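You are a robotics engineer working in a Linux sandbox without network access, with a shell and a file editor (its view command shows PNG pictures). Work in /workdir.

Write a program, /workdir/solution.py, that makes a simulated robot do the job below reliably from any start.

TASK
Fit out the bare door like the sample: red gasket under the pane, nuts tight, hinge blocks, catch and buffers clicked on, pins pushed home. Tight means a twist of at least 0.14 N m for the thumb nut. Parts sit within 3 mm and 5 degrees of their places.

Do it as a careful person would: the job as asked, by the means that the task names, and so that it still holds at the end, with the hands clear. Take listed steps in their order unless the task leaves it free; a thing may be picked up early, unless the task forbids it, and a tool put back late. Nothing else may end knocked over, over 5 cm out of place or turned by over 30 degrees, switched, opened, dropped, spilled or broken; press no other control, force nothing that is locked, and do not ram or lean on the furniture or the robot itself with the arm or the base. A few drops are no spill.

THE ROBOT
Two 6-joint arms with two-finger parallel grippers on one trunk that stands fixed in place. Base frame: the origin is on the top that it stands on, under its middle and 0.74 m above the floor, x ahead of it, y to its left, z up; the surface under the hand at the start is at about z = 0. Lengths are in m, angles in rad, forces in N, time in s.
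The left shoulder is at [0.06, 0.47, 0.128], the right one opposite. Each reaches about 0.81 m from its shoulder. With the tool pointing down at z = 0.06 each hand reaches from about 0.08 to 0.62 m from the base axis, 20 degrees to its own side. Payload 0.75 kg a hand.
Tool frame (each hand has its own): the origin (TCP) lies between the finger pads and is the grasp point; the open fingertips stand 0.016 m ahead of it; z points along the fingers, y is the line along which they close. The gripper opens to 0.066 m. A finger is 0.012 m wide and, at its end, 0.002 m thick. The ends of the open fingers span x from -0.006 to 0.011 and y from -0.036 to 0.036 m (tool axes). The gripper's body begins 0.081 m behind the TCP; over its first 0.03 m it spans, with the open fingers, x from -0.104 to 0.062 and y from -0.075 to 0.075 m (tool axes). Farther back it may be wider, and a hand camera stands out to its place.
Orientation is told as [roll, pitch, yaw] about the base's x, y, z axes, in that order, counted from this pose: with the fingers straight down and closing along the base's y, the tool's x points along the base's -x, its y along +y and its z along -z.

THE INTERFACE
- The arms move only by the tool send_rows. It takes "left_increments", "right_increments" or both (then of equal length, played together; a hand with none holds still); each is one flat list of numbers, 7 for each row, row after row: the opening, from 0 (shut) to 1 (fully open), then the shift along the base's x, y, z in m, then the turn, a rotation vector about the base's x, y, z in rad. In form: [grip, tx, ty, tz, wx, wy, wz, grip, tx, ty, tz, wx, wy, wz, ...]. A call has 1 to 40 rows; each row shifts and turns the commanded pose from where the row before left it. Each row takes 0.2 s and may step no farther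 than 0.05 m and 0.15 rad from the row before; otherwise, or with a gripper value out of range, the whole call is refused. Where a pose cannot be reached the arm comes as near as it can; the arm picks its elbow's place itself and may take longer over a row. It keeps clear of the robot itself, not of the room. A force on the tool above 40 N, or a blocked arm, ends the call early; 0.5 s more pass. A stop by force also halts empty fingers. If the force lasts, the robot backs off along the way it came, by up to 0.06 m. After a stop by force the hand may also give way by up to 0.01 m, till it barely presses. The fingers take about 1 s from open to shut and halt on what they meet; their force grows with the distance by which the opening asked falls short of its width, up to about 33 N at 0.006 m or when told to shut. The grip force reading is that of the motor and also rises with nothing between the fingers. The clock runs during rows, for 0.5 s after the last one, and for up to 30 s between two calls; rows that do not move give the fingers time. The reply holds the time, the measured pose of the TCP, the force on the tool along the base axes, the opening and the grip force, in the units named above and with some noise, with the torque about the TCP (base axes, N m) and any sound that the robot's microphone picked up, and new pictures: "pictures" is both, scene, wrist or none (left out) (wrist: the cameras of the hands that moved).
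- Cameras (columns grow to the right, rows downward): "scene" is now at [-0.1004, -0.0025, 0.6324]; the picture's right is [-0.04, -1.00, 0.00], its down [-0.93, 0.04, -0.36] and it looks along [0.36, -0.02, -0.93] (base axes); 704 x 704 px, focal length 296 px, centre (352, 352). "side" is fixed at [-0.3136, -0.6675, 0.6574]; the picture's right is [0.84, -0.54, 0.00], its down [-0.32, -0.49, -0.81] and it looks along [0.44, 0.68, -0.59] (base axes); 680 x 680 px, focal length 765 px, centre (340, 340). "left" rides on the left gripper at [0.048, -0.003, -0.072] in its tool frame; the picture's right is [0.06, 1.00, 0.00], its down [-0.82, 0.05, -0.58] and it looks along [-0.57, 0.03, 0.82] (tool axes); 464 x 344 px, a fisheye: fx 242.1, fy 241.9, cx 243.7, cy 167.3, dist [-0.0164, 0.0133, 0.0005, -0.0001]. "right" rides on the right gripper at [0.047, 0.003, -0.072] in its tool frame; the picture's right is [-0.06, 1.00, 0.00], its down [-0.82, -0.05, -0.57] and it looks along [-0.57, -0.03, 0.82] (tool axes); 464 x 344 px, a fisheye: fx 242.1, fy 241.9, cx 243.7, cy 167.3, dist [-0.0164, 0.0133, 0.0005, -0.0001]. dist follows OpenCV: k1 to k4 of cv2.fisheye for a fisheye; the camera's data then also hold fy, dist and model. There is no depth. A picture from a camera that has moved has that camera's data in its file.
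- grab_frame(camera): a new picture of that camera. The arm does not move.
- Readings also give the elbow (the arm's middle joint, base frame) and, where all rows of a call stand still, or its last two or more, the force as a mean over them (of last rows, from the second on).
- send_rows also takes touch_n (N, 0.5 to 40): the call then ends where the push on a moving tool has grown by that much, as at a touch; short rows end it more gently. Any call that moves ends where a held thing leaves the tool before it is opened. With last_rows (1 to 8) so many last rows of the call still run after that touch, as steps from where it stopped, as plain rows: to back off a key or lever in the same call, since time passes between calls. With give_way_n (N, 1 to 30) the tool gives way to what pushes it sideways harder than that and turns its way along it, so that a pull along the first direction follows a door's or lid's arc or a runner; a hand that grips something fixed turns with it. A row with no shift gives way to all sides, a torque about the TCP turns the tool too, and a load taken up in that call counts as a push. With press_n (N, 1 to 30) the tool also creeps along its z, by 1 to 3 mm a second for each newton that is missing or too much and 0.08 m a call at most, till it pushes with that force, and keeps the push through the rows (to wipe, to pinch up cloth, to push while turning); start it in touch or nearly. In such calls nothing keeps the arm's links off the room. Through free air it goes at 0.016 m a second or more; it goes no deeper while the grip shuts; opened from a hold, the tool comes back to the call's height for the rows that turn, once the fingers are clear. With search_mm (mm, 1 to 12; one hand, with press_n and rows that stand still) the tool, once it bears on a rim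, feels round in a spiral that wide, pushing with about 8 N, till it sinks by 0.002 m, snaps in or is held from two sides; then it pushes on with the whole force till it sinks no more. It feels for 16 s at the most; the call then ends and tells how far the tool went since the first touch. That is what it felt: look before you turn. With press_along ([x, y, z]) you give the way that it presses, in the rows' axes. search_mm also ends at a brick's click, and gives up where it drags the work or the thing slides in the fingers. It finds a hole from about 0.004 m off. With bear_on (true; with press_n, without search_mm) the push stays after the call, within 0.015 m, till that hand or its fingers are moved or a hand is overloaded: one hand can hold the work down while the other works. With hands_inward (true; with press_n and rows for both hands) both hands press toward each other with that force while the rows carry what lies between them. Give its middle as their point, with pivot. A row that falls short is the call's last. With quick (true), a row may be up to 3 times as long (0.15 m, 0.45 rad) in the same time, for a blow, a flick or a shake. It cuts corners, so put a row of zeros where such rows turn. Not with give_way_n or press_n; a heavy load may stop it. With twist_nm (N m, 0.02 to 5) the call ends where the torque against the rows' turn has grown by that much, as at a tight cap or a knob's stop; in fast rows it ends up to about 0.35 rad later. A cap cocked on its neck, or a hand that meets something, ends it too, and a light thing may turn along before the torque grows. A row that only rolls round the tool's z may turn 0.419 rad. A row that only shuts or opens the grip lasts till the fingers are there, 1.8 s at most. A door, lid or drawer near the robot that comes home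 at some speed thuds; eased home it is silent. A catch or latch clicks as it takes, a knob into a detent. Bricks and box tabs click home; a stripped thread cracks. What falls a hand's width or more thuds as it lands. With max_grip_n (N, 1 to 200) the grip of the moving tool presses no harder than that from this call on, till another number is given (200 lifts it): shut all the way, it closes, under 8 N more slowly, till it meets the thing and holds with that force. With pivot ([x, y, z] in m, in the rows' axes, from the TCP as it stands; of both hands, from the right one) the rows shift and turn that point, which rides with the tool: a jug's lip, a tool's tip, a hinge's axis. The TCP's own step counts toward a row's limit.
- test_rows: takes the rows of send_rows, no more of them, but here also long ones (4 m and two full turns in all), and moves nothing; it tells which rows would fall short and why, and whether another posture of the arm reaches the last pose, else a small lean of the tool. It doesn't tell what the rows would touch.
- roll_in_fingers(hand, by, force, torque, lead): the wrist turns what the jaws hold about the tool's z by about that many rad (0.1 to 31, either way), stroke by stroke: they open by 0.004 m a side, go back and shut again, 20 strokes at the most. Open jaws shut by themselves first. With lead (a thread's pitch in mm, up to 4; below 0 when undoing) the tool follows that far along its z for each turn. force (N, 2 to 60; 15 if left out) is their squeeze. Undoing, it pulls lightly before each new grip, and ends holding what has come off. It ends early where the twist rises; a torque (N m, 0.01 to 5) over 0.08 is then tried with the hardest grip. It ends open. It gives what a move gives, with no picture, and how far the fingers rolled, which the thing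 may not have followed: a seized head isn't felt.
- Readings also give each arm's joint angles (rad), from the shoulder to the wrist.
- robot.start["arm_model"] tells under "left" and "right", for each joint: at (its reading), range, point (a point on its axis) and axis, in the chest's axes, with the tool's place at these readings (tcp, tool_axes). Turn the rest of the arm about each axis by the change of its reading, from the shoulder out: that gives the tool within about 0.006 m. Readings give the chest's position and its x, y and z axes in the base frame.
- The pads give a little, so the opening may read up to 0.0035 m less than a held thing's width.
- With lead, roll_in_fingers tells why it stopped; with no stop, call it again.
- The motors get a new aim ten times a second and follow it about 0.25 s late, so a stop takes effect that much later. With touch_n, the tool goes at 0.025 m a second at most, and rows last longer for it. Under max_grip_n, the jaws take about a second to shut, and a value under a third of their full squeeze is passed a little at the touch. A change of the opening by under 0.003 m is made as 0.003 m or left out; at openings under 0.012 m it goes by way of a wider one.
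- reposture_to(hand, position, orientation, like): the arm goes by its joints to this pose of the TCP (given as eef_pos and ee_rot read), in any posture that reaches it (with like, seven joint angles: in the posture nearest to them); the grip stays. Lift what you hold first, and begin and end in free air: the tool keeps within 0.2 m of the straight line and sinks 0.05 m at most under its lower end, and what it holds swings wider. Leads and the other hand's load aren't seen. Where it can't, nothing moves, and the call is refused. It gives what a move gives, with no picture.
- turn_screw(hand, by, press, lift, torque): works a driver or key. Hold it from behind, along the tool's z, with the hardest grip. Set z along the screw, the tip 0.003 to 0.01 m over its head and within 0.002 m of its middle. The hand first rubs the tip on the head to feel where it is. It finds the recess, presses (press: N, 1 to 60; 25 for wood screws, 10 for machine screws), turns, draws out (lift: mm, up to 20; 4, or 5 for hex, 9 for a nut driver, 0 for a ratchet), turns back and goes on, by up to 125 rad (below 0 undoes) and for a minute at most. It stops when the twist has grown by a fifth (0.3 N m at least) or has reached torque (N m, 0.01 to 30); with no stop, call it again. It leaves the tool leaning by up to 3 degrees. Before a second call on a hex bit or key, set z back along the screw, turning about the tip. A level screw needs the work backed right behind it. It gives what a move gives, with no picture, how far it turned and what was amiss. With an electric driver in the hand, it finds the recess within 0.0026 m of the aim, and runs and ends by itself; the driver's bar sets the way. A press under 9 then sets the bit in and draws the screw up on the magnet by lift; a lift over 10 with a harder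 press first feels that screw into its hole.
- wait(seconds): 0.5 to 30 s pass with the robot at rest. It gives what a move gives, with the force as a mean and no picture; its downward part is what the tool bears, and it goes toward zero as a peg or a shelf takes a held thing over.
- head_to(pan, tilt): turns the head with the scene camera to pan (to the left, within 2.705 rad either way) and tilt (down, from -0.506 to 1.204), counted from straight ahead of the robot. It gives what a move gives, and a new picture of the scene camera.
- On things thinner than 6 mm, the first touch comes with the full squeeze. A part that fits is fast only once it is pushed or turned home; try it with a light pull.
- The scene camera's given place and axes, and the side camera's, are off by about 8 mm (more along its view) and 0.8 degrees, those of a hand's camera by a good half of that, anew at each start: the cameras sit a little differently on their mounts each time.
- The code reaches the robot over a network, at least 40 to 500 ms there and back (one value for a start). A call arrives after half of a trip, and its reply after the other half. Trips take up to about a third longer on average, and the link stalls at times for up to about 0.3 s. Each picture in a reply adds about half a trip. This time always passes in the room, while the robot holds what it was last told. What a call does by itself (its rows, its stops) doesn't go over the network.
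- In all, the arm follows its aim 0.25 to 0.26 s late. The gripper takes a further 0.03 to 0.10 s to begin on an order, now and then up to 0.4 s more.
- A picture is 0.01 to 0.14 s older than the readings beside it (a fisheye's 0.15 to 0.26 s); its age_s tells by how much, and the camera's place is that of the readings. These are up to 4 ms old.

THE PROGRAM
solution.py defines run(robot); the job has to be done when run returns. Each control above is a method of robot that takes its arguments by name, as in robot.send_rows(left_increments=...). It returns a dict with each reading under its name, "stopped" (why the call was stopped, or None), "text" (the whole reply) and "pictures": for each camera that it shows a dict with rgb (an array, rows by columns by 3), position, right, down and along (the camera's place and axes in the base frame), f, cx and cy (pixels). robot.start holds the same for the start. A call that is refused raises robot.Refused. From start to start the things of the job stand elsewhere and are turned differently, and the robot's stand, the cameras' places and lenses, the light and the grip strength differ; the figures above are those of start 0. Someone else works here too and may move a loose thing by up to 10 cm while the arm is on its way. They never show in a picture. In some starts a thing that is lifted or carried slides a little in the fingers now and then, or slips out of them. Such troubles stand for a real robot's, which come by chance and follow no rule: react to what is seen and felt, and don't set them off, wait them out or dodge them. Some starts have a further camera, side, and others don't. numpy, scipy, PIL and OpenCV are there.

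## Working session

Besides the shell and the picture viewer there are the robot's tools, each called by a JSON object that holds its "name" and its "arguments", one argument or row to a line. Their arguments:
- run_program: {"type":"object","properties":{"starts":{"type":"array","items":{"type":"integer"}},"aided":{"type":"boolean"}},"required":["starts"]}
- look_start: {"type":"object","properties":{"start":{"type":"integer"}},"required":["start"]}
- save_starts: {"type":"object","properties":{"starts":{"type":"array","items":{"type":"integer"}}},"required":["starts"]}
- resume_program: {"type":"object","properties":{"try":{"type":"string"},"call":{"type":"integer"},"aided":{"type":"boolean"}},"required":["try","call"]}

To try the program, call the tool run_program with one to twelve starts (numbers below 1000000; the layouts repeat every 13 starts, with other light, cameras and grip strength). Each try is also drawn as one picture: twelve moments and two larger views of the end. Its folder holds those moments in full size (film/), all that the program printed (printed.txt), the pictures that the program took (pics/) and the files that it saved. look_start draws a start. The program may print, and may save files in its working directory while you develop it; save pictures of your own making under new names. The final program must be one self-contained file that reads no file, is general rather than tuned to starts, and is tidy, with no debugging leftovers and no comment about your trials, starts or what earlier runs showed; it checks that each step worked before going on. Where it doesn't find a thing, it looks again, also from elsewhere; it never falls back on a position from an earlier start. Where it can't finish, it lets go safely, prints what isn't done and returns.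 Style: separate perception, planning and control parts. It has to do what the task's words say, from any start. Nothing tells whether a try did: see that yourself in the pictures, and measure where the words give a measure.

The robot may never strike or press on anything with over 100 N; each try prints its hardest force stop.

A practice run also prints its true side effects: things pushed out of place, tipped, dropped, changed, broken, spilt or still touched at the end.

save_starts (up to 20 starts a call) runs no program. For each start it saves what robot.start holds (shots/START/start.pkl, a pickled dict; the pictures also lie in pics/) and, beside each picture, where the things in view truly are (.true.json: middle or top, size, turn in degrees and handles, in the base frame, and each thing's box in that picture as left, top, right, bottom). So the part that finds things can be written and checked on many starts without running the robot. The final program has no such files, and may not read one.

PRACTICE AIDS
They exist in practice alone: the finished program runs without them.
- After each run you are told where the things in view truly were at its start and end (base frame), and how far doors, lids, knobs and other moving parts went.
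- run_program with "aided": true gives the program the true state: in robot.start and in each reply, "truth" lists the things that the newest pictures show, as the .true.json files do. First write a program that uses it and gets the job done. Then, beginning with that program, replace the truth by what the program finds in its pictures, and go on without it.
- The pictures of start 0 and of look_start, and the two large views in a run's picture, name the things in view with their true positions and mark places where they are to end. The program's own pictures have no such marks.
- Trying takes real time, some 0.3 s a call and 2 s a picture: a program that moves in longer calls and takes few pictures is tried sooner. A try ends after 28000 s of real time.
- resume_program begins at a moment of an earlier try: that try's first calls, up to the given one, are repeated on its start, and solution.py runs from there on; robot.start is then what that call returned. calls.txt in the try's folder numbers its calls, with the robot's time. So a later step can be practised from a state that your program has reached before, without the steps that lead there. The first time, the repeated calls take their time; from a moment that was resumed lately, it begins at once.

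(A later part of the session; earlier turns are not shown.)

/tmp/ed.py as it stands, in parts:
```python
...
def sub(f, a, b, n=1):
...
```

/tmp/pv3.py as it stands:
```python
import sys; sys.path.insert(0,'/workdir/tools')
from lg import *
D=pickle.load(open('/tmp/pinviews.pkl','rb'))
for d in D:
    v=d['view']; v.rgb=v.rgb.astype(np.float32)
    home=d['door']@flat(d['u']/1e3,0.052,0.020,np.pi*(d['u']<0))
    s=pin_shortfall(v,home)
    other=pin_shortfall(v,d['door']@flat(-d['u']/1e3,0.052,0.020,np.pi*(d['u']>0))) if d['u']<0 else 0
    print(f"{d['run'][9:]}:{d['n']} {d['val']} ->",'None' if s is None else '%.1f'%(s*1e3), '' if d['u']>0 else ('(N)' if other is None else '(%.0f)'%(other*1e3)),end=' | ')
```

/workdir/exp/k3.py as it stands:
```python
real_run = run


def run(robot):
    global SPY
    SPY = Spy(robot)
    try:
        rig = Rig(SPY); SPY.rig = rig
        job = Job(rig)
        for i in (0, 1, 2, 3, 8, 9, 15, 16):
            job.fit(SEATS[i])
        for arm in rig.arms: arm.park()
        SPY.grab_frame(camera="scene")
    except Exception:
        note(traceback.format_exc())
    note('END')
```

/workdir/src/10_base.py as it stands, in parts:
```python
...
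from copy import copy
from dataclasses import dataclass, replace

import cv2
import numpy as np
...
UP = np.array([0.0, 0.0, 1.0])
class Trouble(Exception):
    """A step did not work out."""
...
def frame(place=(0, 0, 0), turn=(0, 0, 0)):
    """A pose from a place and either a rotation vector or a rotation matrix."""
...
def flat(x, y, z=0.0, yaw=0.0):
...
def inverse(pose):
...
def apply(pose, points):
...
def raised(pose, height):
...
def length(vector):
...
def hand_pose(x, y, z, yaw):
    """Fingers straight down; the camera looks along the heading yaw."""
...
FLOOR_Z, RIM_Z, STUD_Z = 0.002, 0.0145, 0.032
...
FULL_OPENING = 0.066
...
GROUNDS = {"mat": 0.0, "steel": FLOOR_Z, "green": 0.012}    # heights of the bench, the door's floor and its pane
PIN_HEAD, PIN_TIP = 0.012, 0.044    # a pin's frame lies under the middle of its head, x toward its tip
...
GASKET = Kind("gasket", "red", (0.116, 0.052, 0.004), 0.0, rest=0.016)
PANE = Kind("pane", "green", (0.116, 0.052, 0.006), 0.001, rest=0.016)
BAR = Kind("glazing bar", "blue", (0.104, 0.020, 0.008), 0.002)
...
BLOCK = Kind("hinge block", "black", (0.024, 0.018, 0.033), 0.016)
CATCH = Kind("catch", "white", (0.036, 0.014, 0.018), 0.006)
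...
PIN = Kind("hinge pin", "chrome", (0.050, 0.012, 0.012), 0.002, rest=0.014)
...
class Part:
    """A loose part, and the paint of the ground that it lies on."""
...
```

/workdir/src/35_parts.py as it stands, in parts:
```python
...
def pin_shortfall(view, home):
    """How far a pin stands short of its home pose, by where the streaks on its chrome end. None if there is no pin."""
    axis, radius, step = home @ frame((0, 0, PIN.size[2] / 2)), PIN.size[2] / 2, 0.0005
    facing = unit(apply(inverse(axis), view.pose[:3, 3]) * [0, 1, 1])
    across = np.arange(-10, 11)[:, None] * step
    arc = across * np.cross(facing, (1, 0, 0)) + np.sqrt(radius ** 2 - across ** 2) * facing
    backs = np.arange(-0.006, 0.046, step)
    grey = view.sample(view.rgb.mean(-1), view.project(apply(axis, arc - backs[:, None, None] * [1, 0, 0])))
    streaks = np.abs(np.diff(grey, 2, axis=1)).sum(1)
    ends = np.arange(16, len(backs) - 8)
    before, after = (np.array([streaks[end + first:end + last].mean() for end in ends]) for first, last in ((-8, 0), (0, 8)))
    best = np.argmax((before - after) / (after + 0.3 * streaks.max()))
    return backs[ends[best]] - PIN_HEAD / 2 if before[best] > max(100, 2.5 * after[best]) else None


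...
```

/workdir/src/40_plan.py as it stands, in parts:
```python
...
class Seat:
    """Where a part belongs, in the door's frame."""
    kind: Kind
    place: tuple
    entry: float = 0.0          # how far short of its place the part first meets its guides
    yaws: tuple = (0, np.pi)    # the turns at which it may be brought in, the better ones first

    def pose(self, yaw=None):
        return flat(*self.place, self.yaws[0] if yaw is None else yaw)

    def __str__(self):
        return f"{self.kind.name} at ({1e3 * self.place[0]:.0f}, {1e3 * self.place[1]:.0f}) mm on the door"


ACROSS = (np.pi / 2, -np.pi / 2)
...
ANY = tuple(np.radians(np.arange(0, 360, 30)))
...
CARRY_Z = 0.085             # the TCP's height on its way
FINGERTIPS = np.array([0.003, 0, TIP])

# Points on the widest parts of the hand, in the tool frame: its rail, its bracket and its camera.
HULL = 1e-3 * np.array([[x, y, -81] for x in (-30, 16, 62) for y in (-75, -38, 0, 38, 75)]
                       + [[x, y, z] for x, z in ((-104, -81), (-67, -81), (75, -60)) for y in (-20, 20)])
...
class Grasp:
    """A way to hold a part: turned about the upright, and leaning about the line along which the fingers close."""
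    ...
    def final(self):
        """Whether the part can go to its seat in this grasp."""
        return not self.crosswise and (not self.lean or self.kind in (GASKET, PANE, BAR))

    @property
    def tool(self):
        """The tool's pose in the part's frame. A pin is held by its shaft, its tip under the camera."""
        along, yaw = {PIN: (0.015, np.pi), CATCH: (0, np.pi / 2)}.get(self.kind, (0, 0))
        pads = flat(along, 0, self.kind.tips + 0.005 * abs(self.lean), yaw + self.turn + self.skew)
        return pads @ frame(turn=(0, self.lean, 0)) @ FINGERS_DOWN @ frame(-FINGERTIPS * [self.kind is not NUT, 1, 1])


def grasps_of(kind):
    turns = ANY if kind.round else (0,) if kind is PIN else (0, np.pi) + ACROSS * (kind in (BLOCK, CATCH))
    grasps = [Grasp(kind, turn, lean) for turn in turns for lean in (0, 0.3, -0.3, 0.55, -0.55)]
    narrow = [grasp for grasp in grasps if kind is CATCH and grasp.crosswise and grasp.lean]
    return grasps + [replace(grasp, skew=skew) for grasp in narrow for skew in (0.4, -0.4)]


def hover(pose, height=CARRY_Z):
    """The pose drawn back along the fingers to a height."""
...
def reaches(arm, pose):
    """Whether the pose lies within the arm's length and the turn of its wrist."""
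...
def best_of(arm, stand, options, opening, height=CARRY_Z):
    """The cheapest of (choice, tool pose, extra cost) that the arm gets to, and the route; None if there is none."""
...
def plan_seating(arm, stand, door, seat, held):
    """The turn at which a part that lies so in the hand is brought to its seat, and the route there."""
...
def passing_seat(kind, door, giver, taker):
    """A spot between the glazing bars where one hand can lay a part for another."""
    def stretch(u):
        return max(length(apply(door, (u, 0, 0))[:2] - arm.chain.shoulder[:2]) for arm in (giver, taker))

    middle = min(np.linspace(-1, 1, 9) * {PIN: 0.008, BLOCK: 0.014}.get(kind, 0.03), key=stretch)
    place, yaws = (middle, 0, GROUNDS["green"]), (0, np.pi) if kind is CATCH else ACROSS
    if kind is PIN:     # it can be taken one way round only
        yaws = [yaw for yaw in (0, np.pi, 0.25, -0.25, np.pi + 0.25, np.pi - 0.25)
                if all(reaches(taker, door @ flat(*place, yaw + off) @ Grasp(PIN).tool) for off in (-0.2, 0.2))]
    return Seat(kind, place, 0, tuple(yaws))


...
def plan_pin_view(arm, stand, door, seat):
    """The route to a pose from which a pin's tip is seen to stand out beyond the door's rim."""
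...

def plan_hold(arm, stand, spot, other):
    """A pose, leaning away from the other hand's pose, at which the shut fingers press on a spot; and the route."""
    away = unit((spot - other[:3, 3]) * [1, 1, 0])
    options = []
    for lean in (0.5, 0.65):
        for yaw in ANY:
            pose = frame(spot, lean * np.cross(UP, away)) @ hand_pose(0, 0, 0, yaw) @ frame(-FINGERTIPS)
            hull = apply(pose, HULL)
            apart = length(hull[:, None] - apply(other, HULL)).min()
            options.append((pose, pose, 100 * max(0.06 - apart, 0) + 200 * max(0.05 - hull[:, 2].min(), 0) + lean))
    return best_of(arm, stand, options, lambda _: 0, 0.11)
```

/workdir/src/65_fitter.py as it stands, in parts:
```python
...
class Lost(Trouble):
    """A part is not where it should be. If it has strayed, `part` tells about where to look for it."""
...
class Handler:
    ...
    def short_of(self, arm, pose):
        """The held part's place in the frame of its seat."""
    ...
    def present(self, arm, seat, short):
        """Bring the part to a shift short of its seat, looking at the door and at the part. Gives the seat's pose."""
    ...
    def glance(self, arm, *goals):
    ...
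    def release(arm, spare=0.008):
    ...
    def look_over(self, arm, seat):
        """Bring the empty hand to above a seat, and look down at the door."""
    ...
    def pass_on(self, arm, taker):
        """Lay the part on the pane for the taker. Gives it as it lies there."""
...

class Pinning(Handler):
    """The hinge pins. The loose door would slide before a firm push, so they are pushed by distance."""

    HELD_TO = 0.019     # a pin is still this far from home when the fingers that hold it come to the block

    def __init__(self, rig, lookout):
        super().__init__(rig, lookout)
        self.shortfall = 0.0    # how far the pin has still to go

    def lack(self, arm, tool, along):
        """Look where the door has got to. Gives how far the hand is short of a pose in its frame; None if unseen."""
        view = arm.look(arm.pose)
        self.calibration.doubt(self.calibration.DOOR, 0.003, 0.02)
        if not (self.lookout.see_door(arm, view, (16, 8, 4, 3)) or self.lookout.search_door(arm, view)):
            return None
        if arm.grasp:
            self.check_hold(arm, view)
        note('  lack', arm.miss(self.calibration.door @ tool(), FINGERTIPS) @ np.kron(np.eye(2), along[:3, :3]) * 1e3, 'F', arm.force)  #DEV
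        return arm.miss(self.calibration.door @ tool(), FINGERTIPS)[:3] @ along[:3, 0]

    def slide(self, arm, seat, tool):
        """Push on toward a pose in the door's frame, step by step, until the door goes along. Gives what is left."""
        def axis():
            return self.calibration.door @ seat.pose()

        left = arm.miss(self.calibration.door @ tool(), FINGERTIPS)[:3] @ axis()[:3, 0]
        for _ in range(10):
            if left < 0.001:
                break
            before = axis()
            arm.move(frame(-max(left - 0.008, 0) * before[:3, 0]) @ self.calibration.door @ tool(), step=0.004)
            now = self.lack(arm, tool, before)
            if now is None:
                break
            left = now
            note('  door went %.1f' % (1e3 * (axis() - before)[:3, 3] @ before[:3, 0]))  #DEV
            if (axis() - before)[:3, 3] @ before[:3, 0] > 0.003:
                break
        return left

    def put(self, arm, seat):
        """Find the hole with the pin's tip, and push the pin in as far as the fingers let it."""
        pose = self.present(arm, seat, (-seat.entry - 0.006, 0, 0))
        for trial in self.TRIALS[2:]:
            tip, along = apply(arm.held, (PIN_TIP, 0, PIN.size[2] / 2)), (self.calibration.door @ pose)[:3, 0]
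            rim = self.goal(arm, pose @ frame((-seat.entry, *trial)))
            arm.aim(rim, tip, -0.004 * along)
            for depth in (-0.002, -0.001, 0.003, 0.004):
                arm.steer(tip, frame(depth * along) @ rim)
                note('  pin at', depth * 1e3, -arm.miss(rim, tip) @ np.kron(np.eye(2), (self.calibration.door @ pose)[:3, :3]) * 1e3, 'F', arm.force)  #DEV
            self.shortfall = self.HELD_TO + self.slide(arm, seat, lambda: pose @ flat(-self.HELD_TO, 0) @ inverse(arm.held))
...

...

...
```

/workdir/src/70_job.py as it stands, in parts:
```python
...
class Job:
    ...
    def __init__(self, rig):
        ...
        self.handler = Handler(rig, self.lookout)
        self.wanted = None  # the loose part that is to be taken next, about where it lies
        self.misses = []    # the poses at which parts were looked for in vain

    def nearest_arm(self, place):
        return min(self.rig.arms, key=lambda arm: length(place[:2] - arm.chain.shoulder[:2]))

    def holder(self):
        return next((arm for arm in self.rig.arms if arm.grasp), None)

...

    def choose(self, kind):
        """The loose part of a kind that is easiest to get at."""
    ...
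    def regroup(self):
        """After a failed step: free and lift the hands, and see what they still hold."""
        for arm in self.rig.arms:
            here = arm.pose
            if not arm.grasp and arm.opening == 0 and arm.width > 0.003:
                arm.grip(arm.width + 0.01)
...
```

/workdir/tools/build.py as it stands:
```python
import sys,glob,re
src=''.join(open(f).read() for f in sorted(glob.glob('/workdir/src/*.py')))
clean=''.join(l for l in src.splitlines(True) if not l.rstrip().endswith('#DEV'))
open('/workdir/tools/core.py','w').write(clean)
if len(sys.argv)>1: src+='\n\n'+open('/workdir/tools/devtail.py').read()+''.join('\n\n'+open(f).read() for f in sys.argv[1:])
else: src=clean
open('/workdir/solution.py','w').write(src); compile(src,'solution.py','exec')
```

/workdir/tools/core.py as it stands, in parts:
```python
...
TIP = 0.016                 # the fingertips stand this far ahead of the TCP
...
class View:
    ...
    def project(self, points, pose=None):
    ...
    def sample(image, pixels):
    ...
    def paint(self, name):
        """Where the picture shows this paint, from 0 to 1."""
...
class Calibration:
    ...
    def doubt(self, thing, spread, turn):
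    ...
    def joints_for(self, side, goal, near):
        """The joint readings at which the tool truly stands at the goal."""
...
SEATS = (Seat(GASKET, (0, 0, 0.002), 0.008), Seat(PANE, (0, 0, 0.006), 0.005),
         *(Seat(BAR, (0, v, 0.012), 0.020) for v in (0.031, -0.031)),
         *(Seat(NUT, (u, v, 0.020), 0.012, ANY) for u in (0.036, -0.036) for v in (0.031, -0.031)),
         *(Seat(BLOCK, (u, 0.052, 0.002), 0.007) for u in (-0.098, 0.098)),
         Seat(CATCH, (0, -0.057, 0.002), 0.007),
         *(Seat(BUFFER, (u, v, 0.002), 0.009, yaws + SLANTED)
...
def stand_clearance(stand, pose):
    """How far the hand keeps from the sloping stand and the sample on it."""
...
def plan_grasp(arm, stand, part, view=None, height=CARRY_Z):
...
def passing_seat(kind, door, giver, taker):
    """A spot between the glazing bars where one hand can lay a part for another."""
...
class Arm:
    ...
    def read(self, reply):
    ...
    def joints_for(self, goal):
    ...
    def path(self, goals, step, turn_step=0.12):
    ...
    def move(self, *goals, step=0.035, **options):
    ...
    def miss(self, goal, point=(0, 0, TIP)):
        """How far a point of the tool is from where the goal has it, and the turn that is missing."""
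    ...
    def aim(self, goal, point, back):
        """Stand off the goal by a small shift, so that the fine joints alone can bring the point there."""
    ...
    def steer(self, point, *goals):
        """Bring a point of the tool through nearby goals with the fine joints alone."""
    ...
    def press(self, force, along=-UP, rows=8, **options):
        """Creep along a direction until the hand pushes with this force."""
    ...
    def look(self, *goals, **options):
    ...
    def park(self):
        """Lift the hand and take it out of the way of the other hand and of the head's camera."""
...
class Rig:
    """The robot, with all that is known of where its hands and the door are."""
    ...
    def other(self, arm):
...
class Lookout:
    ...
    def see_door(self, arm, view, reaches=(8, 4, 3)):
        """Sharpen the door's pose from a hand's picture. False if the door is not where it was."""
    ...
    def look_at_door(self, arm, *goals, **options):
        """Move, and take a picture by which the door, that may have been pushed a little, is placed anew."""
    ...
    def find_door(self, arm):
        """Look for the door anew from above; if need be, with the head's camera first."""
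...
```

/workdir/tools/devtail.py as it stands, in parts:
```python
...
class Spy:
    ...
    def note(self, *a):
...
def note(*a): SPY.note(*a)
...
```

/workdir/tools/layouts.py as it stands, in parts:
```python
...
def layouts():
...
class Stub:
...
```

```bash
cd /workdir && cp -r src old/src_017 && cat > /tmp/e1.py <<'EOF'
import sys; sys.path.insert(0,'/tmp')
from ed import sub
P='/workdir/src/40_plan.py'; F='/workdir/src/65_fitter.py'; J='/workdir/src/70_job.py'; A='/workdir/src/35_parts.py'; B='/workdir/src/10_base.py'
sub(B,"from dataclasses import dataclass, replace\n","from dataclasses import dataclass, replace\nfrom itertools import product\n")
sub(P,'''the better ones first

    def pose(self, yaw=None):
        return flat(*self.place, self.yaws[0] if yaw is None else yaw)
''','''the better ones first
    behind: float = 0.0         # how far behind the place the part's frame lies

    def pose(self, yaw=None):
        return flat(*self.place, self.yaws[0] if yaw is None else yaw) @ flat(-self.behind, 0)
''')
sub(P,'''        return not self.crosswise and (not self.lean or self.kind in (GASKET, PANE, BAR))
''','''        if self.kind is PIN and self.turn:
            return False
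        return not self.crosswise and (not self.lean or self.kind in (GASKET, PANE, BAR))
''')
sub(P,"    turns = ANY if kind.round else (0,) if kind is PIN else (0, np.pi) + ACROSS * (kind in (BLOCK, CATCH))",
      "    turns = ANY if kind.round else (0, np.pi) + ACROSS * (kind in (BLOCK, CATCH))")
sub(P,'''    middle = min(np.linspace(-1, 1, 9) * {PIN: 0.008, BLOCK: 0.014}.get(kind, 0.03), key=stretch)
    place, yaws = (middle, 0, GROUNDS["green"]), (0, np.pi) if kind is CATCH else ACROSS
    if kind is PIN:     # it can be taken one way round only
        yaws = [yaw for yaw in (0, np.pi, 0.25, -0.25, np.pi + 0.25, np.pi - 0.25)
                if all(reaches(taker, door @ flat(*place, yaw + off) @ Grasp(PIN).tool) for off in (-0.2, 0.2))]
    return Seat(kind, place, 0, tuple(yaws))
''','''    place = min(np.linspace(-1, 1, 9) * (0.014 if kind in (PIN, BLOCK) else 0.03), key=stretch), 0, GROUNDS["green"]
    if kind is not PIN:
        return Seat(kind, place, 0, (0, np.pi) if kind is CATCH else ACROSS)
    seat = Seat(PIN, place, behind=(PIN.size[0] - PIN_HEAD) / 2)    # the taker needs it one way round
    yaws = [end + slant for end, slant in product((0, np.pi), np.linspace(-0.5, 0.5, 5))
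            if all(reaches(taker, door @ seat.pose(end + slant + off) @ Grasp(PIN).tool) for off in (-0.25, 0, 0.25))]
    return replace(seat, yaws=tuple(yaws))
''')
s=open(P).read(); i=s.index('def plan_hold(')
s=s[:i]+'''def plan_hold(arm, stand, door, seat):
    """A pose at which the shut fingers press on the far hinge block, clear of the hand at a pin; and the route."""
    end = -np.sign(seat.place[0])
    spot = apply(door, (end * 0.102, seat.place[1], FLOOR_Z + BLOCK.size[2]))
    pusher = door @ seat.pose() @ flat(-0.06, 0) @ Grasp(PIN).tool
    taken = np.vstack([apply(raised(pusher, rise), HULL) for rise in (0, 0.025, 0.05)])
    options = []
    for swing, lean, yaw in product((-0.5, 0, 0.5, 1, 1.5), (0.5, 0.68), ANY):
        away = door[:3, :3] @ (end * np.cos(swing), -np.sin(swing), 0)
        pose = frame(spot, lean * np.cross(UP, away)) @ hand_pose(0, 0, 0, yaw) @ frame(-FINGERTIPS)
        hull = apply(pose, HULL)
        apart = length(hull[:, None] - taken).min()
        options.append((pose, pose, 150 * max(0.05 - apart, 0) + 200 * max(0.045 - hull[:, 2].min(), 0) + lean))
    return best_of(arm, stand, options, lambda _: 0, 0.11)
'''
open(P,'w').write(s)

sub(A,'''    """How far a pin stands short of its home pose, by where the streaks on its chrome end. None if there is no pin."""
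    axis, radius, step = home @ frame((0, 0, PIN.size[2] / 2)), PIN.size[2] / 2, 0.0005
''','''    """How far a pin stands short of its home pose, by where the streaks on its chrome end.

    None if the pin or its block is not there."""
    axis, radius, step = home @ frame((0, 0, PIN.size[2] / 2)), PIN.size[2] / 2, 0.0005
    block = view.project(apply(axis, np.linspace((0.009, 0, 0), (0.02, 0, 0), 12)))
    if view.sample(view.paint(BLOCK.paint), block).mean() < 0.7:
        return None
''')
sub(A,'''    before, after = (np.array([streaks[end + first:end + last].mean() for end in ends]) for first, last in ((-8, 0), (0, 8)))
''','''    before, after = (np.array([streaks[first:first + 8].mean() for first in firsts]) for firsts in (ends - 8, ends))
''')

s=open(F).read(); i=s.index('class Pinning(')
s=s[:i]+'''class Pinning(Handler):
    """The hinge pins. The other hand holds the loose door down while a pin is pushed."""

    def __init__(self, rig, lookout):
        super().__init__(rig, lookout)
        self.shortfall = 0.0    # how far the pin has still to go

    @staticmethod
    def bears(arm):
        return arm.pose[2, 3] < 0.07 and arm.force[2] > 10

    def hold_door(self, arm, seat):
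        """Press the door down by its other hinge block, unless the hand does so already."""
        for force in (18, 15, 12):
            if self.bears(arm):
                break
            door = self.calibration.door
            plan = plan_hold(arm, self.stand, door, seat)
            if not plan:
                break
            arm.opening = 0
            self.lookout.see_door(arm, arm.look(*plan[1], raised(plan[0], 0.02)))
            goal = raised(self.calibration.door @ inverse(door) @ plan[0], arm.overhang)
            arm.move(raised(goal, 0.005), step=0.008)
            arm.press(force, rows=12, bear_on=True)
            note('  helper miss', arm.miss(goal) * 1e3, 'F', arm.force, 'joints', arm.joints)  #DEV
        if not self.bears(arm):
            raise Trouble("no hand can hold the door down")

    def free_door(self, arm):
        if self.bears(arm):
            arm.press(1)
            arm.move(raised(arm.pose @ frame((0, 0, -0.02)), 0.01), step=0.012)
        arm.park()

    def shove(self, arm, along, forces, distance):
        """Push along a direction with one force after the other, until the hand has gone the distance."""
        start = apply(arm.pose, FINGERTIPS)
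        for force in forces:
            arm.press(force, along, rows=10)
            note('  shove', force, 'gone %.1f' % (1e3 * (apply(arm.pose, FINGERTIPS) - start) @ along), (apply(arm.pose, FINGERTIPS) - start) * 1e3, 'F', arm.force, 'helper', self.rig.other(arm).force)  #DEV
            if (apply(arm.pose, FINGERTIPS) - start) @ along > distance:
                break
        arm.press(1, along)

    def put(self, arm, seat):
        """Find the hole with the pin's tip, and push the pin in as far as the fingers let it."""
        pose = self.present(arm, seat, (-seat.entry - 0.006, 0, 0))
        for trial in self.TRIALS[1:]:
            self.hold_door(self.rig.other(arm), seat)
            self.glance(arm, arm.pose)
            tip, along = apply(arm.held, (PIN_TIP, 0, PIN.size[2] / 2)), (self.calibration.door @ pose)[:3, 0]
            rim = self.goal(arm, pose @ frame((-seat.entry, *trial)))
            arm.aim(rim, tip, -0.004 * along)
            for depth in (-0.002, -0.001, 0.004):
                arm.steer(tip, frame(depth * along) @ rim)
                note('  pin at', depth * 1e3, -arm.miss(rim, tip) @ np.kron(np.eye(2), (self.calibration.door @ pose)[:3, :3]) * 1e3, 'F', arm.force)  #DEV
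            self.shove(arm, along, (8, 11, 13, 15), 0.017 + arm.miss(rim, tip)[:3] @ along)
            self.calibration.doubt(self.calibration.DOOR, 0.003, 0.02)
            seen = self.glance(arm, arm.pose)
            self.shortfall = -self.short_of(arm, pose)[0]
            note('  pin short', self.short_of(arm, pose) * 1e3, seen)  #DEV
            if self.shortfall < seat.entry - (0.009 if seen else 0.016):
                self.release(arm)
                return
            arm.move(self.goal(arm, pose @ flat(-seat.entry - 0.007, 0)), step=0.004)
        raise Trouble("it does not go in")

    def finish(self, arm, seat):
        """Push the pin home, harder each time, until it is seen to be there."""
        for forces in ((9, 13), (12, 15), (15, 18)):
            self.push(arm, seat, forces)
            self.shortfall = self.measure(arm, seat)
            if self.shortfall < 0.002:
                return
        raise Trouble("it does not go home")

    def push(self, arm, seat, forces):
        """Push the pin from behind its head with shut fingers. The hand stays low, under the other one."""
        def behind():
            pose = self.calibration.door @ seat.pose() @ flat(-0.036 - self.shortfall, 0, arm.overhang)
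            return pose @ Grasp(PIN).tool

        helper, along = self.rig.other(arm), (self.calibration.door @ seat.pose())[:3, 0]
        arm.move(raised(arm.pose, 0.018), step=0.009)
        arm.opening = 0
        arm.move(*[hover(behind())] * (not self.bears(helper)), raised(behind(), 0.018), step=0.02)
        self.hold_door(helper, seat)
        arm.aim(behind(), FINGERTIPS, 0.005 * UP)
        arm.steer(FINGERTIPS, behind())
        note('  behind', arm.miss(behind()) * 1e3, 'F', arm.force)  #DEV
        self.shove(arm, along, forces, self.shortfall + 0.01)
        back = frame(-0.005 * along) @ arm.pose
        arm.move(back, raised(back, 0.02), step=0.008)
        self.free_door(helper)

    def measure(self, arm, seat):
        """How far the pin has still to go."""
        self.look_over(arm, seat)
        arm.opening = FULL_OPENING
        for again in (False, True):
            if again:
                self.lookout.find_door(arm)
            plan = plan_pin_view(arm, self.stand, self.calibration.door, seat)
            if not plan:
                raise Trouble("it cannot be looked at")
            view = self.lookout.look_at_door(arm, *plan[1], plan[0])
            shortfall = pin_shortfall(view, self.calibration.door @ seat.pose())
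            note('  SEATED shortfall %.1f' % (shortfall * 1e3 if shortfall is not None else np.nan))  #DEV
            if shortfall is not None:
                return shortfall
        raise Lost("it is not in its block", Part(PIN, self.calibration.door @ seat.pose(), "steel"))
'''
open(F,'w').write(s)

sub(J,'''            self.wanted = None
            if arm.grasp.final and plan_seating(arm, self.handler.stand, self.calibration.door, seat, arm.held):
                return arm
            if self.SKILLS[seat.kind] is Laying:
                break
            taker = self.nearest_arm(apply(self.calibration.door, seat.place))
            self.wanted, arm = self.handler.pass_on(arm, taker), taker
''','''            self.wanted, fitter = None, self.fitter(seat)
            if (arm.grasp.final and (arm is fitter or seat.kind is not PIN)
                    and plan_seating(arm, self.handler.stand, self.calibration.door, seat, arm.held)):
                return arm
            if self.SKILLS[seat.kind] is Laying:
                break
            self.wanted, arm = self.handler.pass_on(arm, fitter), fitter
''')
sub(J,'''    def choose(self, kind):''','''    def fitter(self, seat):
        """The arm that suits a seat best: the nearer one or, for a pin, the one toward which it is pushed."""
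        return self.nearest_arm(apply(self.calibration.door @ seat.pose(), (0.4 * (seat.kind is PIN), 0, 0)))

    def choose(self, kind):''')
sub(J,'''        for arm in self.rig.arms:
            here = arm.pose
''','''        for arm in sorted(self.rig.arms, key=lambda arm: -arm.pose[2, 2]):   # a leaning hand may be in the other's way
            here = arm.pose
''')
EOF
python3 /tmp/e1.py && python3 tools/build.py exp/k3.py && ./py /tmp/pv3.py | tr '|' '\n' | awk '{printf "%s | ", $0}' | cut -c1-6000
```

```text
Traceback (most recent call last):
  File "/tmp/e1.py", line 4, in <module>
    sub(B,"from dataclasses import dataclass, replace\n","from dataclasses import dataclass, replace\nfrom itertools import product\n")
    ~~~^^^^^^^^^^^^^^^^^^^^^^^^^^^^^^^^^^^^^^^^^^^^^^^^^^^^^^^^^^^^^^^^^^^^^^^^^^^^^^^^^^^^^^^^^^^^^^^^^^^^^^^^^^^^^^^^^^^^^^^^^^^^^^^^
  File "/tmp/ed.py", line 3, in sub
    p='/workdir/src/'+f; s=open(p).read()
                           ~~~~^^^
FileNotFoundError: [Errno 2] No such file or directory: '/workdir/src//workdir/src/10_base.py'
```

```bash
cd /workdir && cat /tmp/ed.py && sed -i "s#p='/workdir/src/'+f;#p=f if f[0]=='/' else '/workdir/src/'+f;#" /tmp/ed.py && python3 /tmp/e1.py && python3 tools/build.py exp/k3.py && ./py /tmp/pv3.py | cut -c1-6000
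```

```text
import re
def sub(f, a, b, n=1):
    p='/workdir/src/'+f; s=open(p).read()
    assert s.count(a)==n, (f, a, s.count(a))
    open(p,'w').write(s.replace(a,b))
26:863 0.1 -> -0.5 (16) | 26:904 0.0 -> 0.0  | 32:1066 -0.0 -> 0.0 (N) | 32:1130 -0.0 -> -0.5  | 41:808 -0.0 -> 0.0 (N) | 41:854 0.0 -> -0.5  | 42:1237 -0.2 -> -0.5 (N) | 43:840 -0.5 -> -0.5 (18) | 43:906 0.1 -> 0.0  | 44:774 5.0 -> 20.0 (N) | 44:783 5.6 -> 20.0 (N) | 44:792 6.1 -> 20.0 (N) | 44:810 5.2 -> 20.0 (N) | 44:820 5.1 -> 19.5 (N) | 44:829 5.1 -> 19.5 (N) | 44:849 5.2 -> 19.5 (N) | 44:858 5.0 -> 19.5 (N) | 44:867 5.0 -> 19.5 (N) | 44:887 5.0 -> 19.5 (N) | 44:896 5.2 -> 19.5 (N) | 44:905 5.0 -> 19.0 (N) | 44:925 4.9 -> 19.0 (N) | 44:934 5.0 -> 19.0 (N) | 44:943 5.0 -> 19.0 (N) | 44:963 5.3 -> 19.0 (N) | 44:973 5.1 -> 19.0 (N) | 44:984 5.2 -> 18.5 (N) | 44:1004 5.3 -> 18.5 (N) | 44:1013 5.1 -> 18.5 (N) | 44:1022 5.3 -> 18.5 (N) | 44:1042 5.2 -> 19.0 (N) | 44:1051 5.3 -> 19.0 (N) | 44:1061 5.3 -> 19.0 (N) | 44:1084 5.1 -> 19.0 (N) | 44:1096 5.3 -> 18.5 (N) | 44:1105 5.0 -> 18.5 (N) | 44:1127 5.4 -> 18.5 (N) | 44:1137 4.9 -> 18.5 (N) | 44:1148 5.4 -> 18.5 (N) | 45:1048 -0.2 -> 0.0 (N) | 46:853 inf -> 0.0 (N) | 46:863 inf -> 0.0 (N) | 46:873 inf -> 0.0 (N) | 46:894 inf -> -0.5 (N) | 46:906 inf -> -1.0 (17) | 46:916 -3.4 -> -0.5 (N) | 46:958 0.2 -> -0.5  | 47:762 4.6 -> 24.0 (N) | 47:771 4.7 -> 24.0 (N) | 47:780 4.8 -> 24.0 (N) | 47:800 4.8 -> 24.0 (N) | 47:809 4.6 -> 24.0 (N) | 47:818 4.8 -> 24.0 (N) | 47:839 4.9 -> 23.5 (N) | 47:848 4.9 -> 24.0 (N) | 47:857 inf -> 24.0 (N) | 47:878 -0.1 -> 1.0 (N) | 47:923 -0.2 -> -1.0  | 48:762 -0.4 -> -0.5 (N) | 48:805 0.0 -> -0.5  | 49:903 inf -> 0.0 (19) | 49:913 inf -> 0.5 (18) | 49:923 -0.7 -> 0.5 (18) | 49:965 -0.3 -> -0.5  | 50:888 -0.1 -> 0.0 (N) | 50:947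 -0.1 -> -0.5  | 51:1122 -0.0 -> -0.5 (17) | 51:1166 0.1 -> -0.5  | 53:928 0.0 -> 0.0 (N) | 53:991 -0.1 -> -0.5  | 41:301 21.0 -> 21.0 (N) | 41:321 -0.5 -> -0.5 (N) | 41:464 23.0 -> 23.0  | 41:492 -0.5 -> -0.5  | 42:240 18.0 -> 18.0 (N) | 42:264 0.0 -> 0.0 (N) | 42:314 18.0 -> 18.0  | 42:332 13.0 -> 13.0  | 42:348 0.0 -> 0.0  | 43:257 25.5 -> 25.5 (N) | 43:281 -0.5 -> -0.5 (N) | 43:327 20.5 -> 20.5  | 43:345 0.0 -> 0.0  | 44:206 19.5 -> 19.5 (N) | 44:226 1.5 -> 1.5 (N) | 44:238 -0.5 -> -0.5 (N) | 44:310 20.5 -> 20.5  | 44:330 -0.5 -> -0.5  | 45:246 19.0 -> 19.0 (N) | 45:270 0.0 -> 0.0 (N) | 45:353 27.0 -> 27.0  | 45:373 -0.5 -> -0.5  | 46:378 18.5 -> 18.5 (19) | 46:396 -0.5 -> -0.5 (19) | 47:235 19.0 -> 19.0 (N) | 47:251 1.0 -> 1.0 (N) | 47:365 27.5 -> 27.5  | 47:381 16.0 -> 16.0  | 47:403 0.0 -> 0.0  | 48:270 18.5 -> 18.5 (N) | 48:290 -0.5 -> -0.5 (N) | 48:325 28.5 -> 28.5  | 48:335 28.0 -> 28.0  | 48:345 28.0 -> 28.0  | 48:355 11.5 -> None  | 48:359 28.0 -> 28.0  | 48:369 27.0 -> 27.0  | 48:379 27.0 -> 27.0  | 48:389 27.0 -> 27.0  | 48:393 26.5 -> 26.5  | 48:403 9.5 -> None  | 48:413 27.0 -> 27.0  | 48:423 27.0 -> 27.0  | 48:427 26.5 -> 26.5  | 48:437 9.5 -> None  | 48:447 26.5 -> 26.5  | 48:457 26.5 -> 26.5  | 48:461 26.0 -> 26.0  | 48:471 27.0 -> 27.0  | 48:481 26.5 -> 26.5  | 48:491 9.0 -> None  | 48:495 26.0 -> 26.0  | 48:505 26.0 -> 26.0  | 48:515 9.0 -> None  | 48:525 26.5 -> 26.5  | 48:529 26.0 -> 26.0  | 48:539 8.0 -> None  | 48:549 26.5 -> 26.5  | 48:559 26.5 -> 26.5  | 48:563 26.0 -> 26.0  | 48:573 9.0 -> None  | 48:583 26.5 -> 26.5  | 48:593 9.0 -> None  | 48:597 26.0 -> 26.0  | 48:607 26.0 -> 26.0  | 48:619 9.0 -> None  | 48:629 26.5 -> 26.5  | 48:635 25.5 -> 25.5  | 48:646 25.0 -> 25.0  | 48:656 8.0 -> None  | 48:666 25.5 -> None  | 49:253 17.5 -> 17.5 (18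) | 49:281 0.5 -> 0.5 (18) | 49:327 26.0 -> 26.0  | 49:345 -0.5 -> -0.5  | 50:252 19.0 -> 19.0 (N) | 50:280 -1.0 -> -1.0 (N) | 51:230 26.0 -> 26.0 (N) | 51:250 -0.5 -> -0.5 (N) | 51:288 27.5 -> 27.5  | 51:310 0.0 -> 0.0  | 53:261 17.0 -> 17.0 (N) | 53:281 -0.5 -> -0.5 (N) | 
```

```bash
cd /workdir && cat > /tmp/h2.py <<'EOF'
import sys; sys.path.insert(0,'/workdir/tools')
from layouts import *
for s,l in layouts().items():
    rig=Rig(Stub(l['start'])); door=l['door']; stand=l['stand']
    R,Lf=rig.arms
    out=[]
    for t in [t for t in l['things'] if t['name']=='hinge pin']:
      for flip in (0,np.pi):
        for a in rig.arms: a.joints=a.joints_for(a.parking)
        pose=flat(*t['centre'][:2],0.014,np.radians(t['yaw'])+flip)@flat(-0.019,0)
        part=Part(PIN,pose,'wood')
        plan=plan_grasp(R,stand,part)
        if not plan: out.append('NOGRASP'); continue
        g=plan[0]; txt='t%.0f l%.1f:'%(g.turn,g.lean)
        for taker in rig.arms:
            if g.final and taker is R: continue
            R.joints=R.joints_for(plan[1][-1])
            seat=passing_seat(PIN,door,R,taker)
            p=plan_seating(R,stand,door,seat,inverse(g.tool))
            if not p: txt+=' %s NONE'%taker.side[0]; continue
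            roll=R.joints_for(p[1][-1])[5]
            q=plan_grasp(taker,stand,Part(PIN,door@seat.pose(p[0]),'green'))
            txt+=' %s y%.2f r%.1f %s'%(taker.side[0],p[0],roll,'ok' if q and q[0].final else 'BAD')
        out.append(txt)
    print(s,' | '.join(out))
    for seat,arm in zip(SEATS[-2:],rig.arms):
        for a in rig.arms: a.joints=a.joints_for(a.parking)
        p=plan_hold(arm,stand,door,seat)
        pusher=door@seat.pose()@flat(-0.06,0)@Grasp(PIN).tool
        pts=np.vstack([apply(raised(pusher,r),HULL) for r in (0,0.025,0.05)])
        print('     hold',arm.side,p and (arm.joints_for(p[0])*10,'apart %.0f'%(1e3*length(apply(p[0],HULL)[:,None]-pts).min()),'st %.0f'%(1e3*stand_clearance(stand,p[0])),len(p[1])))
EOF
./py /tmp/h2.py
```

```text
0 t0 l0.0: l y3.39 r2.7 ok | t0 l0.0: l y-0.25 r0.0 ok | t0 l0.0: l y3.39 r2.7 ok | t0 l0.0: l y-0.25 r0.0 ok
     hold right (array([ 11.2,  -0.2,  24.5, -11.4,   1.1,   1.2]), 'apart 34', 'st 65', 1)
     hold left (array([ 10.6,   1.6,  21.9,   5.4,   1.3, -15.4]), 'apart 34', 'st 42', 1)
1 t3 l0.0: r y-0.25 r-2.8 ok l y3.14 r0.1 ok | t0 l0.0: l y0.00 r0.1 ok | t3 l0.0: r y2.64 r0.6 ok l y3.14 r0.1 ok | t0 l0.0: l y0.00 r0.1 ok
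     hold right (array([12.5,  1.6, 21.9, -2.7,  1.1, 20.3]), 'apart 38', 'st 74', 1)
     hold left (array([10.0, -0.2, 24.4, -7.4,  0.6, -3.7]), 'apart 31', 'st 30', 1)
2 t0 l0.0: l y3.14 r2.5 ok | t0 l0.0: l y0.50 r-1.1 ok | t0 l0.0: l y3.14 r2.5 ok | t0 l0.0: l y0.50 r-1.1 ok
     hold right (array([12.0,  1.8, 21.6, -9.1,  2.3, -0.5]), 'apart 31', 'st 51', 1)
     hold left (array([11.8, -0.9, 25.2,  7.5,  0.4, -0.8]), 'apart 38', 'st 106', 1)
3 t3 l0.0: r y3.64 r-0.5 ok l y3.14 r-0.0 ok | t0 l0.0: l y2.64 r-2.7 ok | t0 l0.0: l y3.39 r2.8 ok | t3 l0.3: r NONE l y-0.50 r-2.5 ok
     hold right (array([ 11.8,   2.3,  20.7,   6.9,   2.1, -15.5]), 'apart 38', 'st 68', 1)
     hold left (array([  6.1,   0.2,  23.8,  10.5,   7.2, -12.6]), 'apart 38', 'st 35', 1)
4 t0 l0.0: l y3.64 r2.6 ok | t3 l0.0: r y0.50 r2.6 ok l y3.14 r-0.0 ok | t3 l0.0: r y-0.50 r-2.7 ok l y3.14 r-0.0 ok | t0 l-0.3: r y0.00 r-0.0 ok l y-0.25 r0.3 ok
     hold right (array([ 12.1,   1.2,  22.6,   9.6,   1.7, -28.4]), 'apart 38', 'st 88', 1)
     hold left (array([ 8.1,  0.0, 24.2, 11.5,  5.7, -1.5]), 'apart 38', 'st 29', 1)
5 t0 l0.0: l y3.64 r2.6 ok | t0 l0.0: l y-0.25 r0.2 ok | t0 l0.0: l y3.64 r2.6 ok | t0 l0.0: l y-0.25 r0.2 ok
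     hold right (array([ 11.2,  -1.0,  25.3,  13.0,   1.5, -22.2]), 'apart 37', 'st 92', 1)
     hold left (array([ 9.4,  2.1, 21.1, 10.3,  5.8, -9.2]), 'apart 37', 'st 38', 1)
6 t3 l0.0: r y-0.25 r-2.8 ok l y3.14 r0.1 ok | t0 l0.0: l y0.00 r0.1 ok | t0 l0.0: l y0.00 r0.1 ok | t3 l0.3: r y0.50 r2.6 ok l y-0.25 r-2.6 ok
     hold right (array([12.3,  1.3, 22.5, -3.2,  0.9, 20.6]), 'apart 38', 'st 75', 1)
     hold left (array([10.0,  0.3, 23.8, -4.9,  0.6, -6.2]), 'apart 31', 'st 26', 1)
7 t0 l0.0: l y3.14 r2.6 ok | t0 l0.0: l y3.14 r2.6 ok | t0 l0.0: l y3.14 r2.6 ok | t0 l0.0: l y3.14 r2.6 ok
     hold right (array([ 10.3,   2.5,  20.5,   7.3,   2.2, -27.8]), 'apart 31', 'st 25', 1)
     hold left (array([  8.3,  -0.6,  24.9,  12.6,   3.5, -24.1]), 'apart 38', 'st 46', 1)
8 t0 l0.0: l y0.00 r0.3 ok | t0 l0.0: l y0.00 r0.3 ok | t0 l0.0: l y0.00 r0.3 ok | t0 l0.0: l y0.00 r0.3 ok
     hold right (array([11.1,  0.7, 23.2, 11.6,  2.7, -4.8]), 'apart 37', 'st 85', 1)
     hold left (array([  9.7,   1.8,  20.6,   2.0,   4.1,   2.8]), 'apart 19', 'st 20', 1)
9 t0 l0.0: l y3.14 r2.7 ok | t0 l0.0: l y3.14 r2.7 ok | t0 l0.0: l y3.14 r2.7 ok | t0 l0.0: l y3.14 r2.7 ok
     hold right (array([  8.8,   2.4,  20.8,  10.2,   5.7,   0.7]), 'apart 38', 'st 12', 1)
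     hold left (array([ 12.0,  -0.4,  24.7, -12.7,   1.8,   3.1]), 'apart 34', 'st 80', 1)
10 t0 l0.0: l y0.00 r0.2 ok | t0 l0.0: l y0.00 r0.2 ok | t0 l0.0: l y0.00 r0.2 ok | t0 l0.0: l y0.00 r0.2 ok
     hold right (array([ 15.1,   1.7,  21.8, -10.5,   5.9,   7.9]), 'apart 35', 'st 119', 1)
     hold left (array([  8.2,   1.2,  22.5,  11.1,   4.6, -11.8]), 'apart 31', 'st 26', 1)
11 t0 l0.0: l y3.14 r2.6 ok | t0 l0.0: l y0.50 r-1.0 ok | t0 l0.0: l y3.14 r2.6 ok | t0 l0.0: l y3.14 r2.6 ok
     hold right (array([  9.3,   3.0,  19.8,   9.6,   6.6, -24.1]), 'apart 36', 'st 18', 1)
     hold left (array([11.3, -1.5, 25.9, 13.0,  1.0, -6.6]), 'apart 36', 'st 106', 1)
12 t0 l0.0: l y3.39 r2.7 ok | t0 l0.0: l y-0.25 r0.1 ok | t0 l0.0: l y3.39 r2.7 ok | t0 l0.0: l y-0.25 r0.1 ok
     hold right (array([12.3,  1.6, 21.9, -8.6,  1.9, -0.7]), 'apart 34', 'st 69', 1)
     hold left (array([  9.7,  -0.4,  24.6,  11.7,   1.1, -22.5]), 'apart 36', 'st 53', 1)
```

```bash
cd /workdir && cat > /tmp/e2.py <<'EOF'
import sys; sys.path.insert(0,'/tmp')
from ed import sub
P='40_plan.py'
sub(P,'''    place = min(np.linspace(-1, 1, 9) * (0.014 if kind in (PIN, BLOCK) else 0.03), key=stretch), 0, GROUNDS["green"]
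    if kind is not PIN:
        return Seat(kind, place, 0, (0, np.pi) if kind is CATCH else ACROSS)
    seat = Seat(PIN, place, behind=(PIN.size[0] - PIN_HEAD) / 2)    # the taker needs it one way round
    yaws = [end + slant for end, slant in product((0, np.pi), np.linspace(-0.5, 0.5, 5))
            if all(reaches(taker, door @ seat.pose(end + slant + off) @ Grasp(PIN).tool) for off in (-0.25, 0, 0.25))]
    return replace(seat, yaws=tuple(yaws))
''','''    def suits(yaw):     # a pin can go to its seat one way round only
        return (reaches(giver, door @ seat.pose(yaw) @ inverse(giver.held))
                and all(reaches(taker, door @ seat.pose(yaw + off) @ Grasp(PIN).tool) for off in (-0.25, 0, 0.25)))

    place = min(np.linspace(-1, 1, 9) * {PIN: 0.02, BLOCK: 0.014}.get(kind, 0.03), key=stretch), 0, GROUNDS["green"]
    if kind is not PIN:
        return Seat(kind, place, 0, (0, np.pi) if kind is CATCH else ACROSS)
    seat = Seat(PIN, place, 0, tuple(map(sum, product((0, np.pi), np.linspace(-0.5, 0.5, 5)))), PIN_GRIP)
    return replace(seat, yaws=tuple(filter(suits, seat.yaws)) or seat.yaws)
''')
sub(P,"{PIN: (0.015, np.pi),","{PIN: (PIN_GRIP, np.pi),")
sub(P,"FINGERTIPS = np.array([0.003, 0, TIP])\n","FINGERTIPS = np.array([0.003, 0, TIP])\nPIN_GRIP = 0.015            # from the middle of a pin's head to that of the fingertips\n")
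sub(P,'''        apart = length(hull[:, None] - taken).min()
        options.append((pose, pose, 150 * max(0.05 - apart, 0) + 200 * max(0.045 - hull[:, 2].min(), 0) + lean))
''','''        apart, bend = length(hull[:, None] - taken).min(), arm.joints_for(pose)[4]  # a straight wrist steers badly
        wants = np.maximum([0.05 - apart, 0.045 - hull[:, 2].min(), 0.3 - bend], 0)
        options.append((pose, pose, wants @ (150, 200, 8)))
''')
EOF
python3 /tmp/e2.py && python3 tools/build.py exp/k3.py && sed -i 's/seat=passing_seat(PIN,door,R,taker)/R.held=inverse(g.tool); seat=passing_seat(PIN,door,R,taker)/' /tmp/h2.py && ./py /tmp/h2.py
```

```text
0 t0 l0.0: l y3.39 r2.7 ok | t0 l0.0: l y-0.25 r0.0 ok | t0 l0.0: l y3.39 r2.7 ok | t0 l0.0: l y-0.25 r0.0 ok
     hold right (array([  7.2,   1.6,  21.9,   9.6,   8.1, -10.3]), 'apart 34', 'st 29', 1)
     hold left (array([ 8.7,  2.4, 20.7, 10.1,  5.6, -4.6]), 'apart 34', 'st 15', 1)
1 t3 l0.0: r y-0.25 r-2.8 ok l y3.14 r0.1 ok | t0 l0.0: l y0.00 r0.1 ok | t3 l0.0: r y2.64 r0.6 ok l y3.14 r0.1 ok | t0 l0.0: l y0.00 r0.1 ok
     hold right (array([10.6,  2.2, 21.1, 10.3,  4.5, -3.3]), 'apart 34', 'st 59', 1)
     hold left (array([  7.4,   0.4,  23.6,  11.7,   4.5, -13.1]), 'apart 25', 'st 25', 1)
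2 t0 l0.0: l y3.14 r2.5 ok | t0 l0.0: l y0.50 r-1.1 ok | t0 l0.0: l y3.14 r2.5 ok | t0 l0.0: l y0.50 r-1.1 ok
     hold right (array([ 10.0,   1.9,  21.5,  10.1,   3.1, -25.2]), 'apart 33', 'st 33', 1)
     hold left (array([ 9.3, -0.1, 24.2, 11.8,  5.1, -6.0]), 'apart 33', 'st 73', 1)
3 t3 l0.0: r y3.64 r-0.5 ok l y3.14 r-0.0 ok | t0 l0.0: l y-0.25 r0.2 ok | t0 l0.0: l y3.39 r2.8 ok | t3 l0.3: r y0.25 r2.7 ok l y-0.50 r-2.5 ok
     hold right (array([13.7,  2.6, 20.4, -9.4,  3.6,  0.9]), 'apart 33', 'st 95', 1)
     hold left (array([  6.1,   0.2,  23.8,  10.5,   7.2, -12.6]), 'apart 38', 'st 35', 1)
4 t0 l0.0: l y3.64 r2.6 ok | t3 l0.0: r y0.50 r2.6 ok l y3.14 r-0.0 ok | t3 l0.0: r y-0.50 r-2.7 ok l y3.14 r-0.0 ok | t0 l-0.3: r y0.00 r-0.0 ok l y-0.25 r0.3 ok
     hold right (array([ 14.2,   1.4,  22.1, -10.9,   3.4,   2.9]), 'apart 34', 'st 123', 1)
     hold left (array([ 8.1,  0.0, 24.2, 11.5,  5.7, -1.5]), 'apart 38', 'st 29', 1)
5 t0 l0.0: l y3.64 r2.6 ok | t0 l0.0: l y-0.25 r0.2 ok | t0 l0.0: l y3.64 r2.6 ok | t0 l0.0: l y-0.25 r0.2 ok
     hold right (array([ 8.8,  0.2, 23.9, 11.2,  6.2, -0.3]), 'apart 32', 'st 44', 1)
     hold left (array([ 9.4,  2.1, 21.1, 10.3,  5.8, -9.2]), 'apart 37', 'st 38', 1)
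6 t3 l0.0: r y-0.25 r-2.8 ok l y3.14 r0.1 ok | t0 l0.0: l y0.00 r0.1 ok | t0 l0.0: l y0.00 r0.1 ok | t3 l0.3: r y0.50 r2.6 ok l y-0.25 r-2.6 ok
     hold right (array([10.4,  1.8, 21.6, 10.7,  4.5, -3.9]), 'apart 34', 'st 60', 1)
     hold left (array([  7.7,   0.8,  23.1,  11.5,   4.5, -28.4]), 'apart 34', 'st 12', 1)
7 t0 l0.0: l y3.14 r2.6 ok | t0 l0.0: l y3.14 r2.6 ok | t0 l0.0: l y3.14 r2.6 ok | t0 l0.0: l y3.14 r2.6 ok
     hold right (array([ 10.3,   2.5,  20.4,   7.0,   2.3, -17.0]), 'apart 31', 'st 23', 1)
     hold left (array([  8.3,  -0.6,  24.9,  12.6,   3.5, -24.1]), 'apart 38', 'st 46', 1)
8 t0 l0.0: l y0.00 r0.3 ok | t0 l0.0: l y0.00 r0.3 ok | t0 l0.0: l y0.00 r0.3 ok | t0 l0.0: l y0.00 r0.3 ok
     hold right (array([11.1,  0.7, 23.2, 11.6,  2.7, -4.8]), 'apart 37', 'st 85', 1)
     hold left (array([  9.7,   1.8,  20.6,   2.0,   4.1,   2.8]), 'apart 19', 'st 20', 1)
9 t0 l0.0: l y3.14 r2.7 ok | t0 l0.0: l y3.14 r2.7 ok | t0 l0.0: l y3.14 r2.7 ok | t0 l0.0: l y3.14 r2.7 ok
     hold right (array([  8.8,   2.4,  20.8,  10.2,   5.7,   0.7]), 'apart 38', 'st 12', 1)
     hold left (array([  7.6,   1.2,  22.5,  10.0,   7.6, -10.4]), 'apart 33', 'st 28', 1)
10 t0 l0.0: l y0.00 r0.2 ok | t0 l0.0: l y0.00 r0.2 ok | t0 l0.0: l y0.00 r0.2 ok | t0 l0.0: l y0.00 r0.2 ok
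     hold right (array([ 15.1,   1.7,  21.8, -10.5,   5.9,   7.9]), 'apart 35', 'st 119', 1)
     hold left (array([  8.2,   1.2,  22.5,  11.1,   4.6, -11.8]), 'apart 31', 'st 26', 1)
11 t0 l0.0: l y3.14 r2.6 ok | t0 l0.0: l y3.14 r2.6 ok | t0 l0.0: l y3.14 r2.6 ok | t0 l0.0: l y3.14 r2.6 ok
     hold right (array([  9.3,   3.0,  19.8,   9.6,   6.6, -24.1]), 'apart 36', 'st 18', 1)
     hold left (array([ 14.5,  -0.9,  25.4, -12.7,   4.3,  -0.5]), 'apart 33', 'st 134', 1)
12 t0 l0.0: l y3.39 r2.7 ok | t0 l0.0: l y-0.25 r0.1 ok | t0 l0.0: l y3.39 r2.7 ok | t0 l0.0: l y-0.25 r0.1 ok
     hold right (array([ 10.0,   1.8,  21.6,  10.5,   3.5,   0.8]), 'apart 34', 'st 28', 1)
     hold left (array([ 7.4,  0.6, 23.3, 11.1,  5.8, -7.0]), 'apart 33', 'st 31', 1)
```

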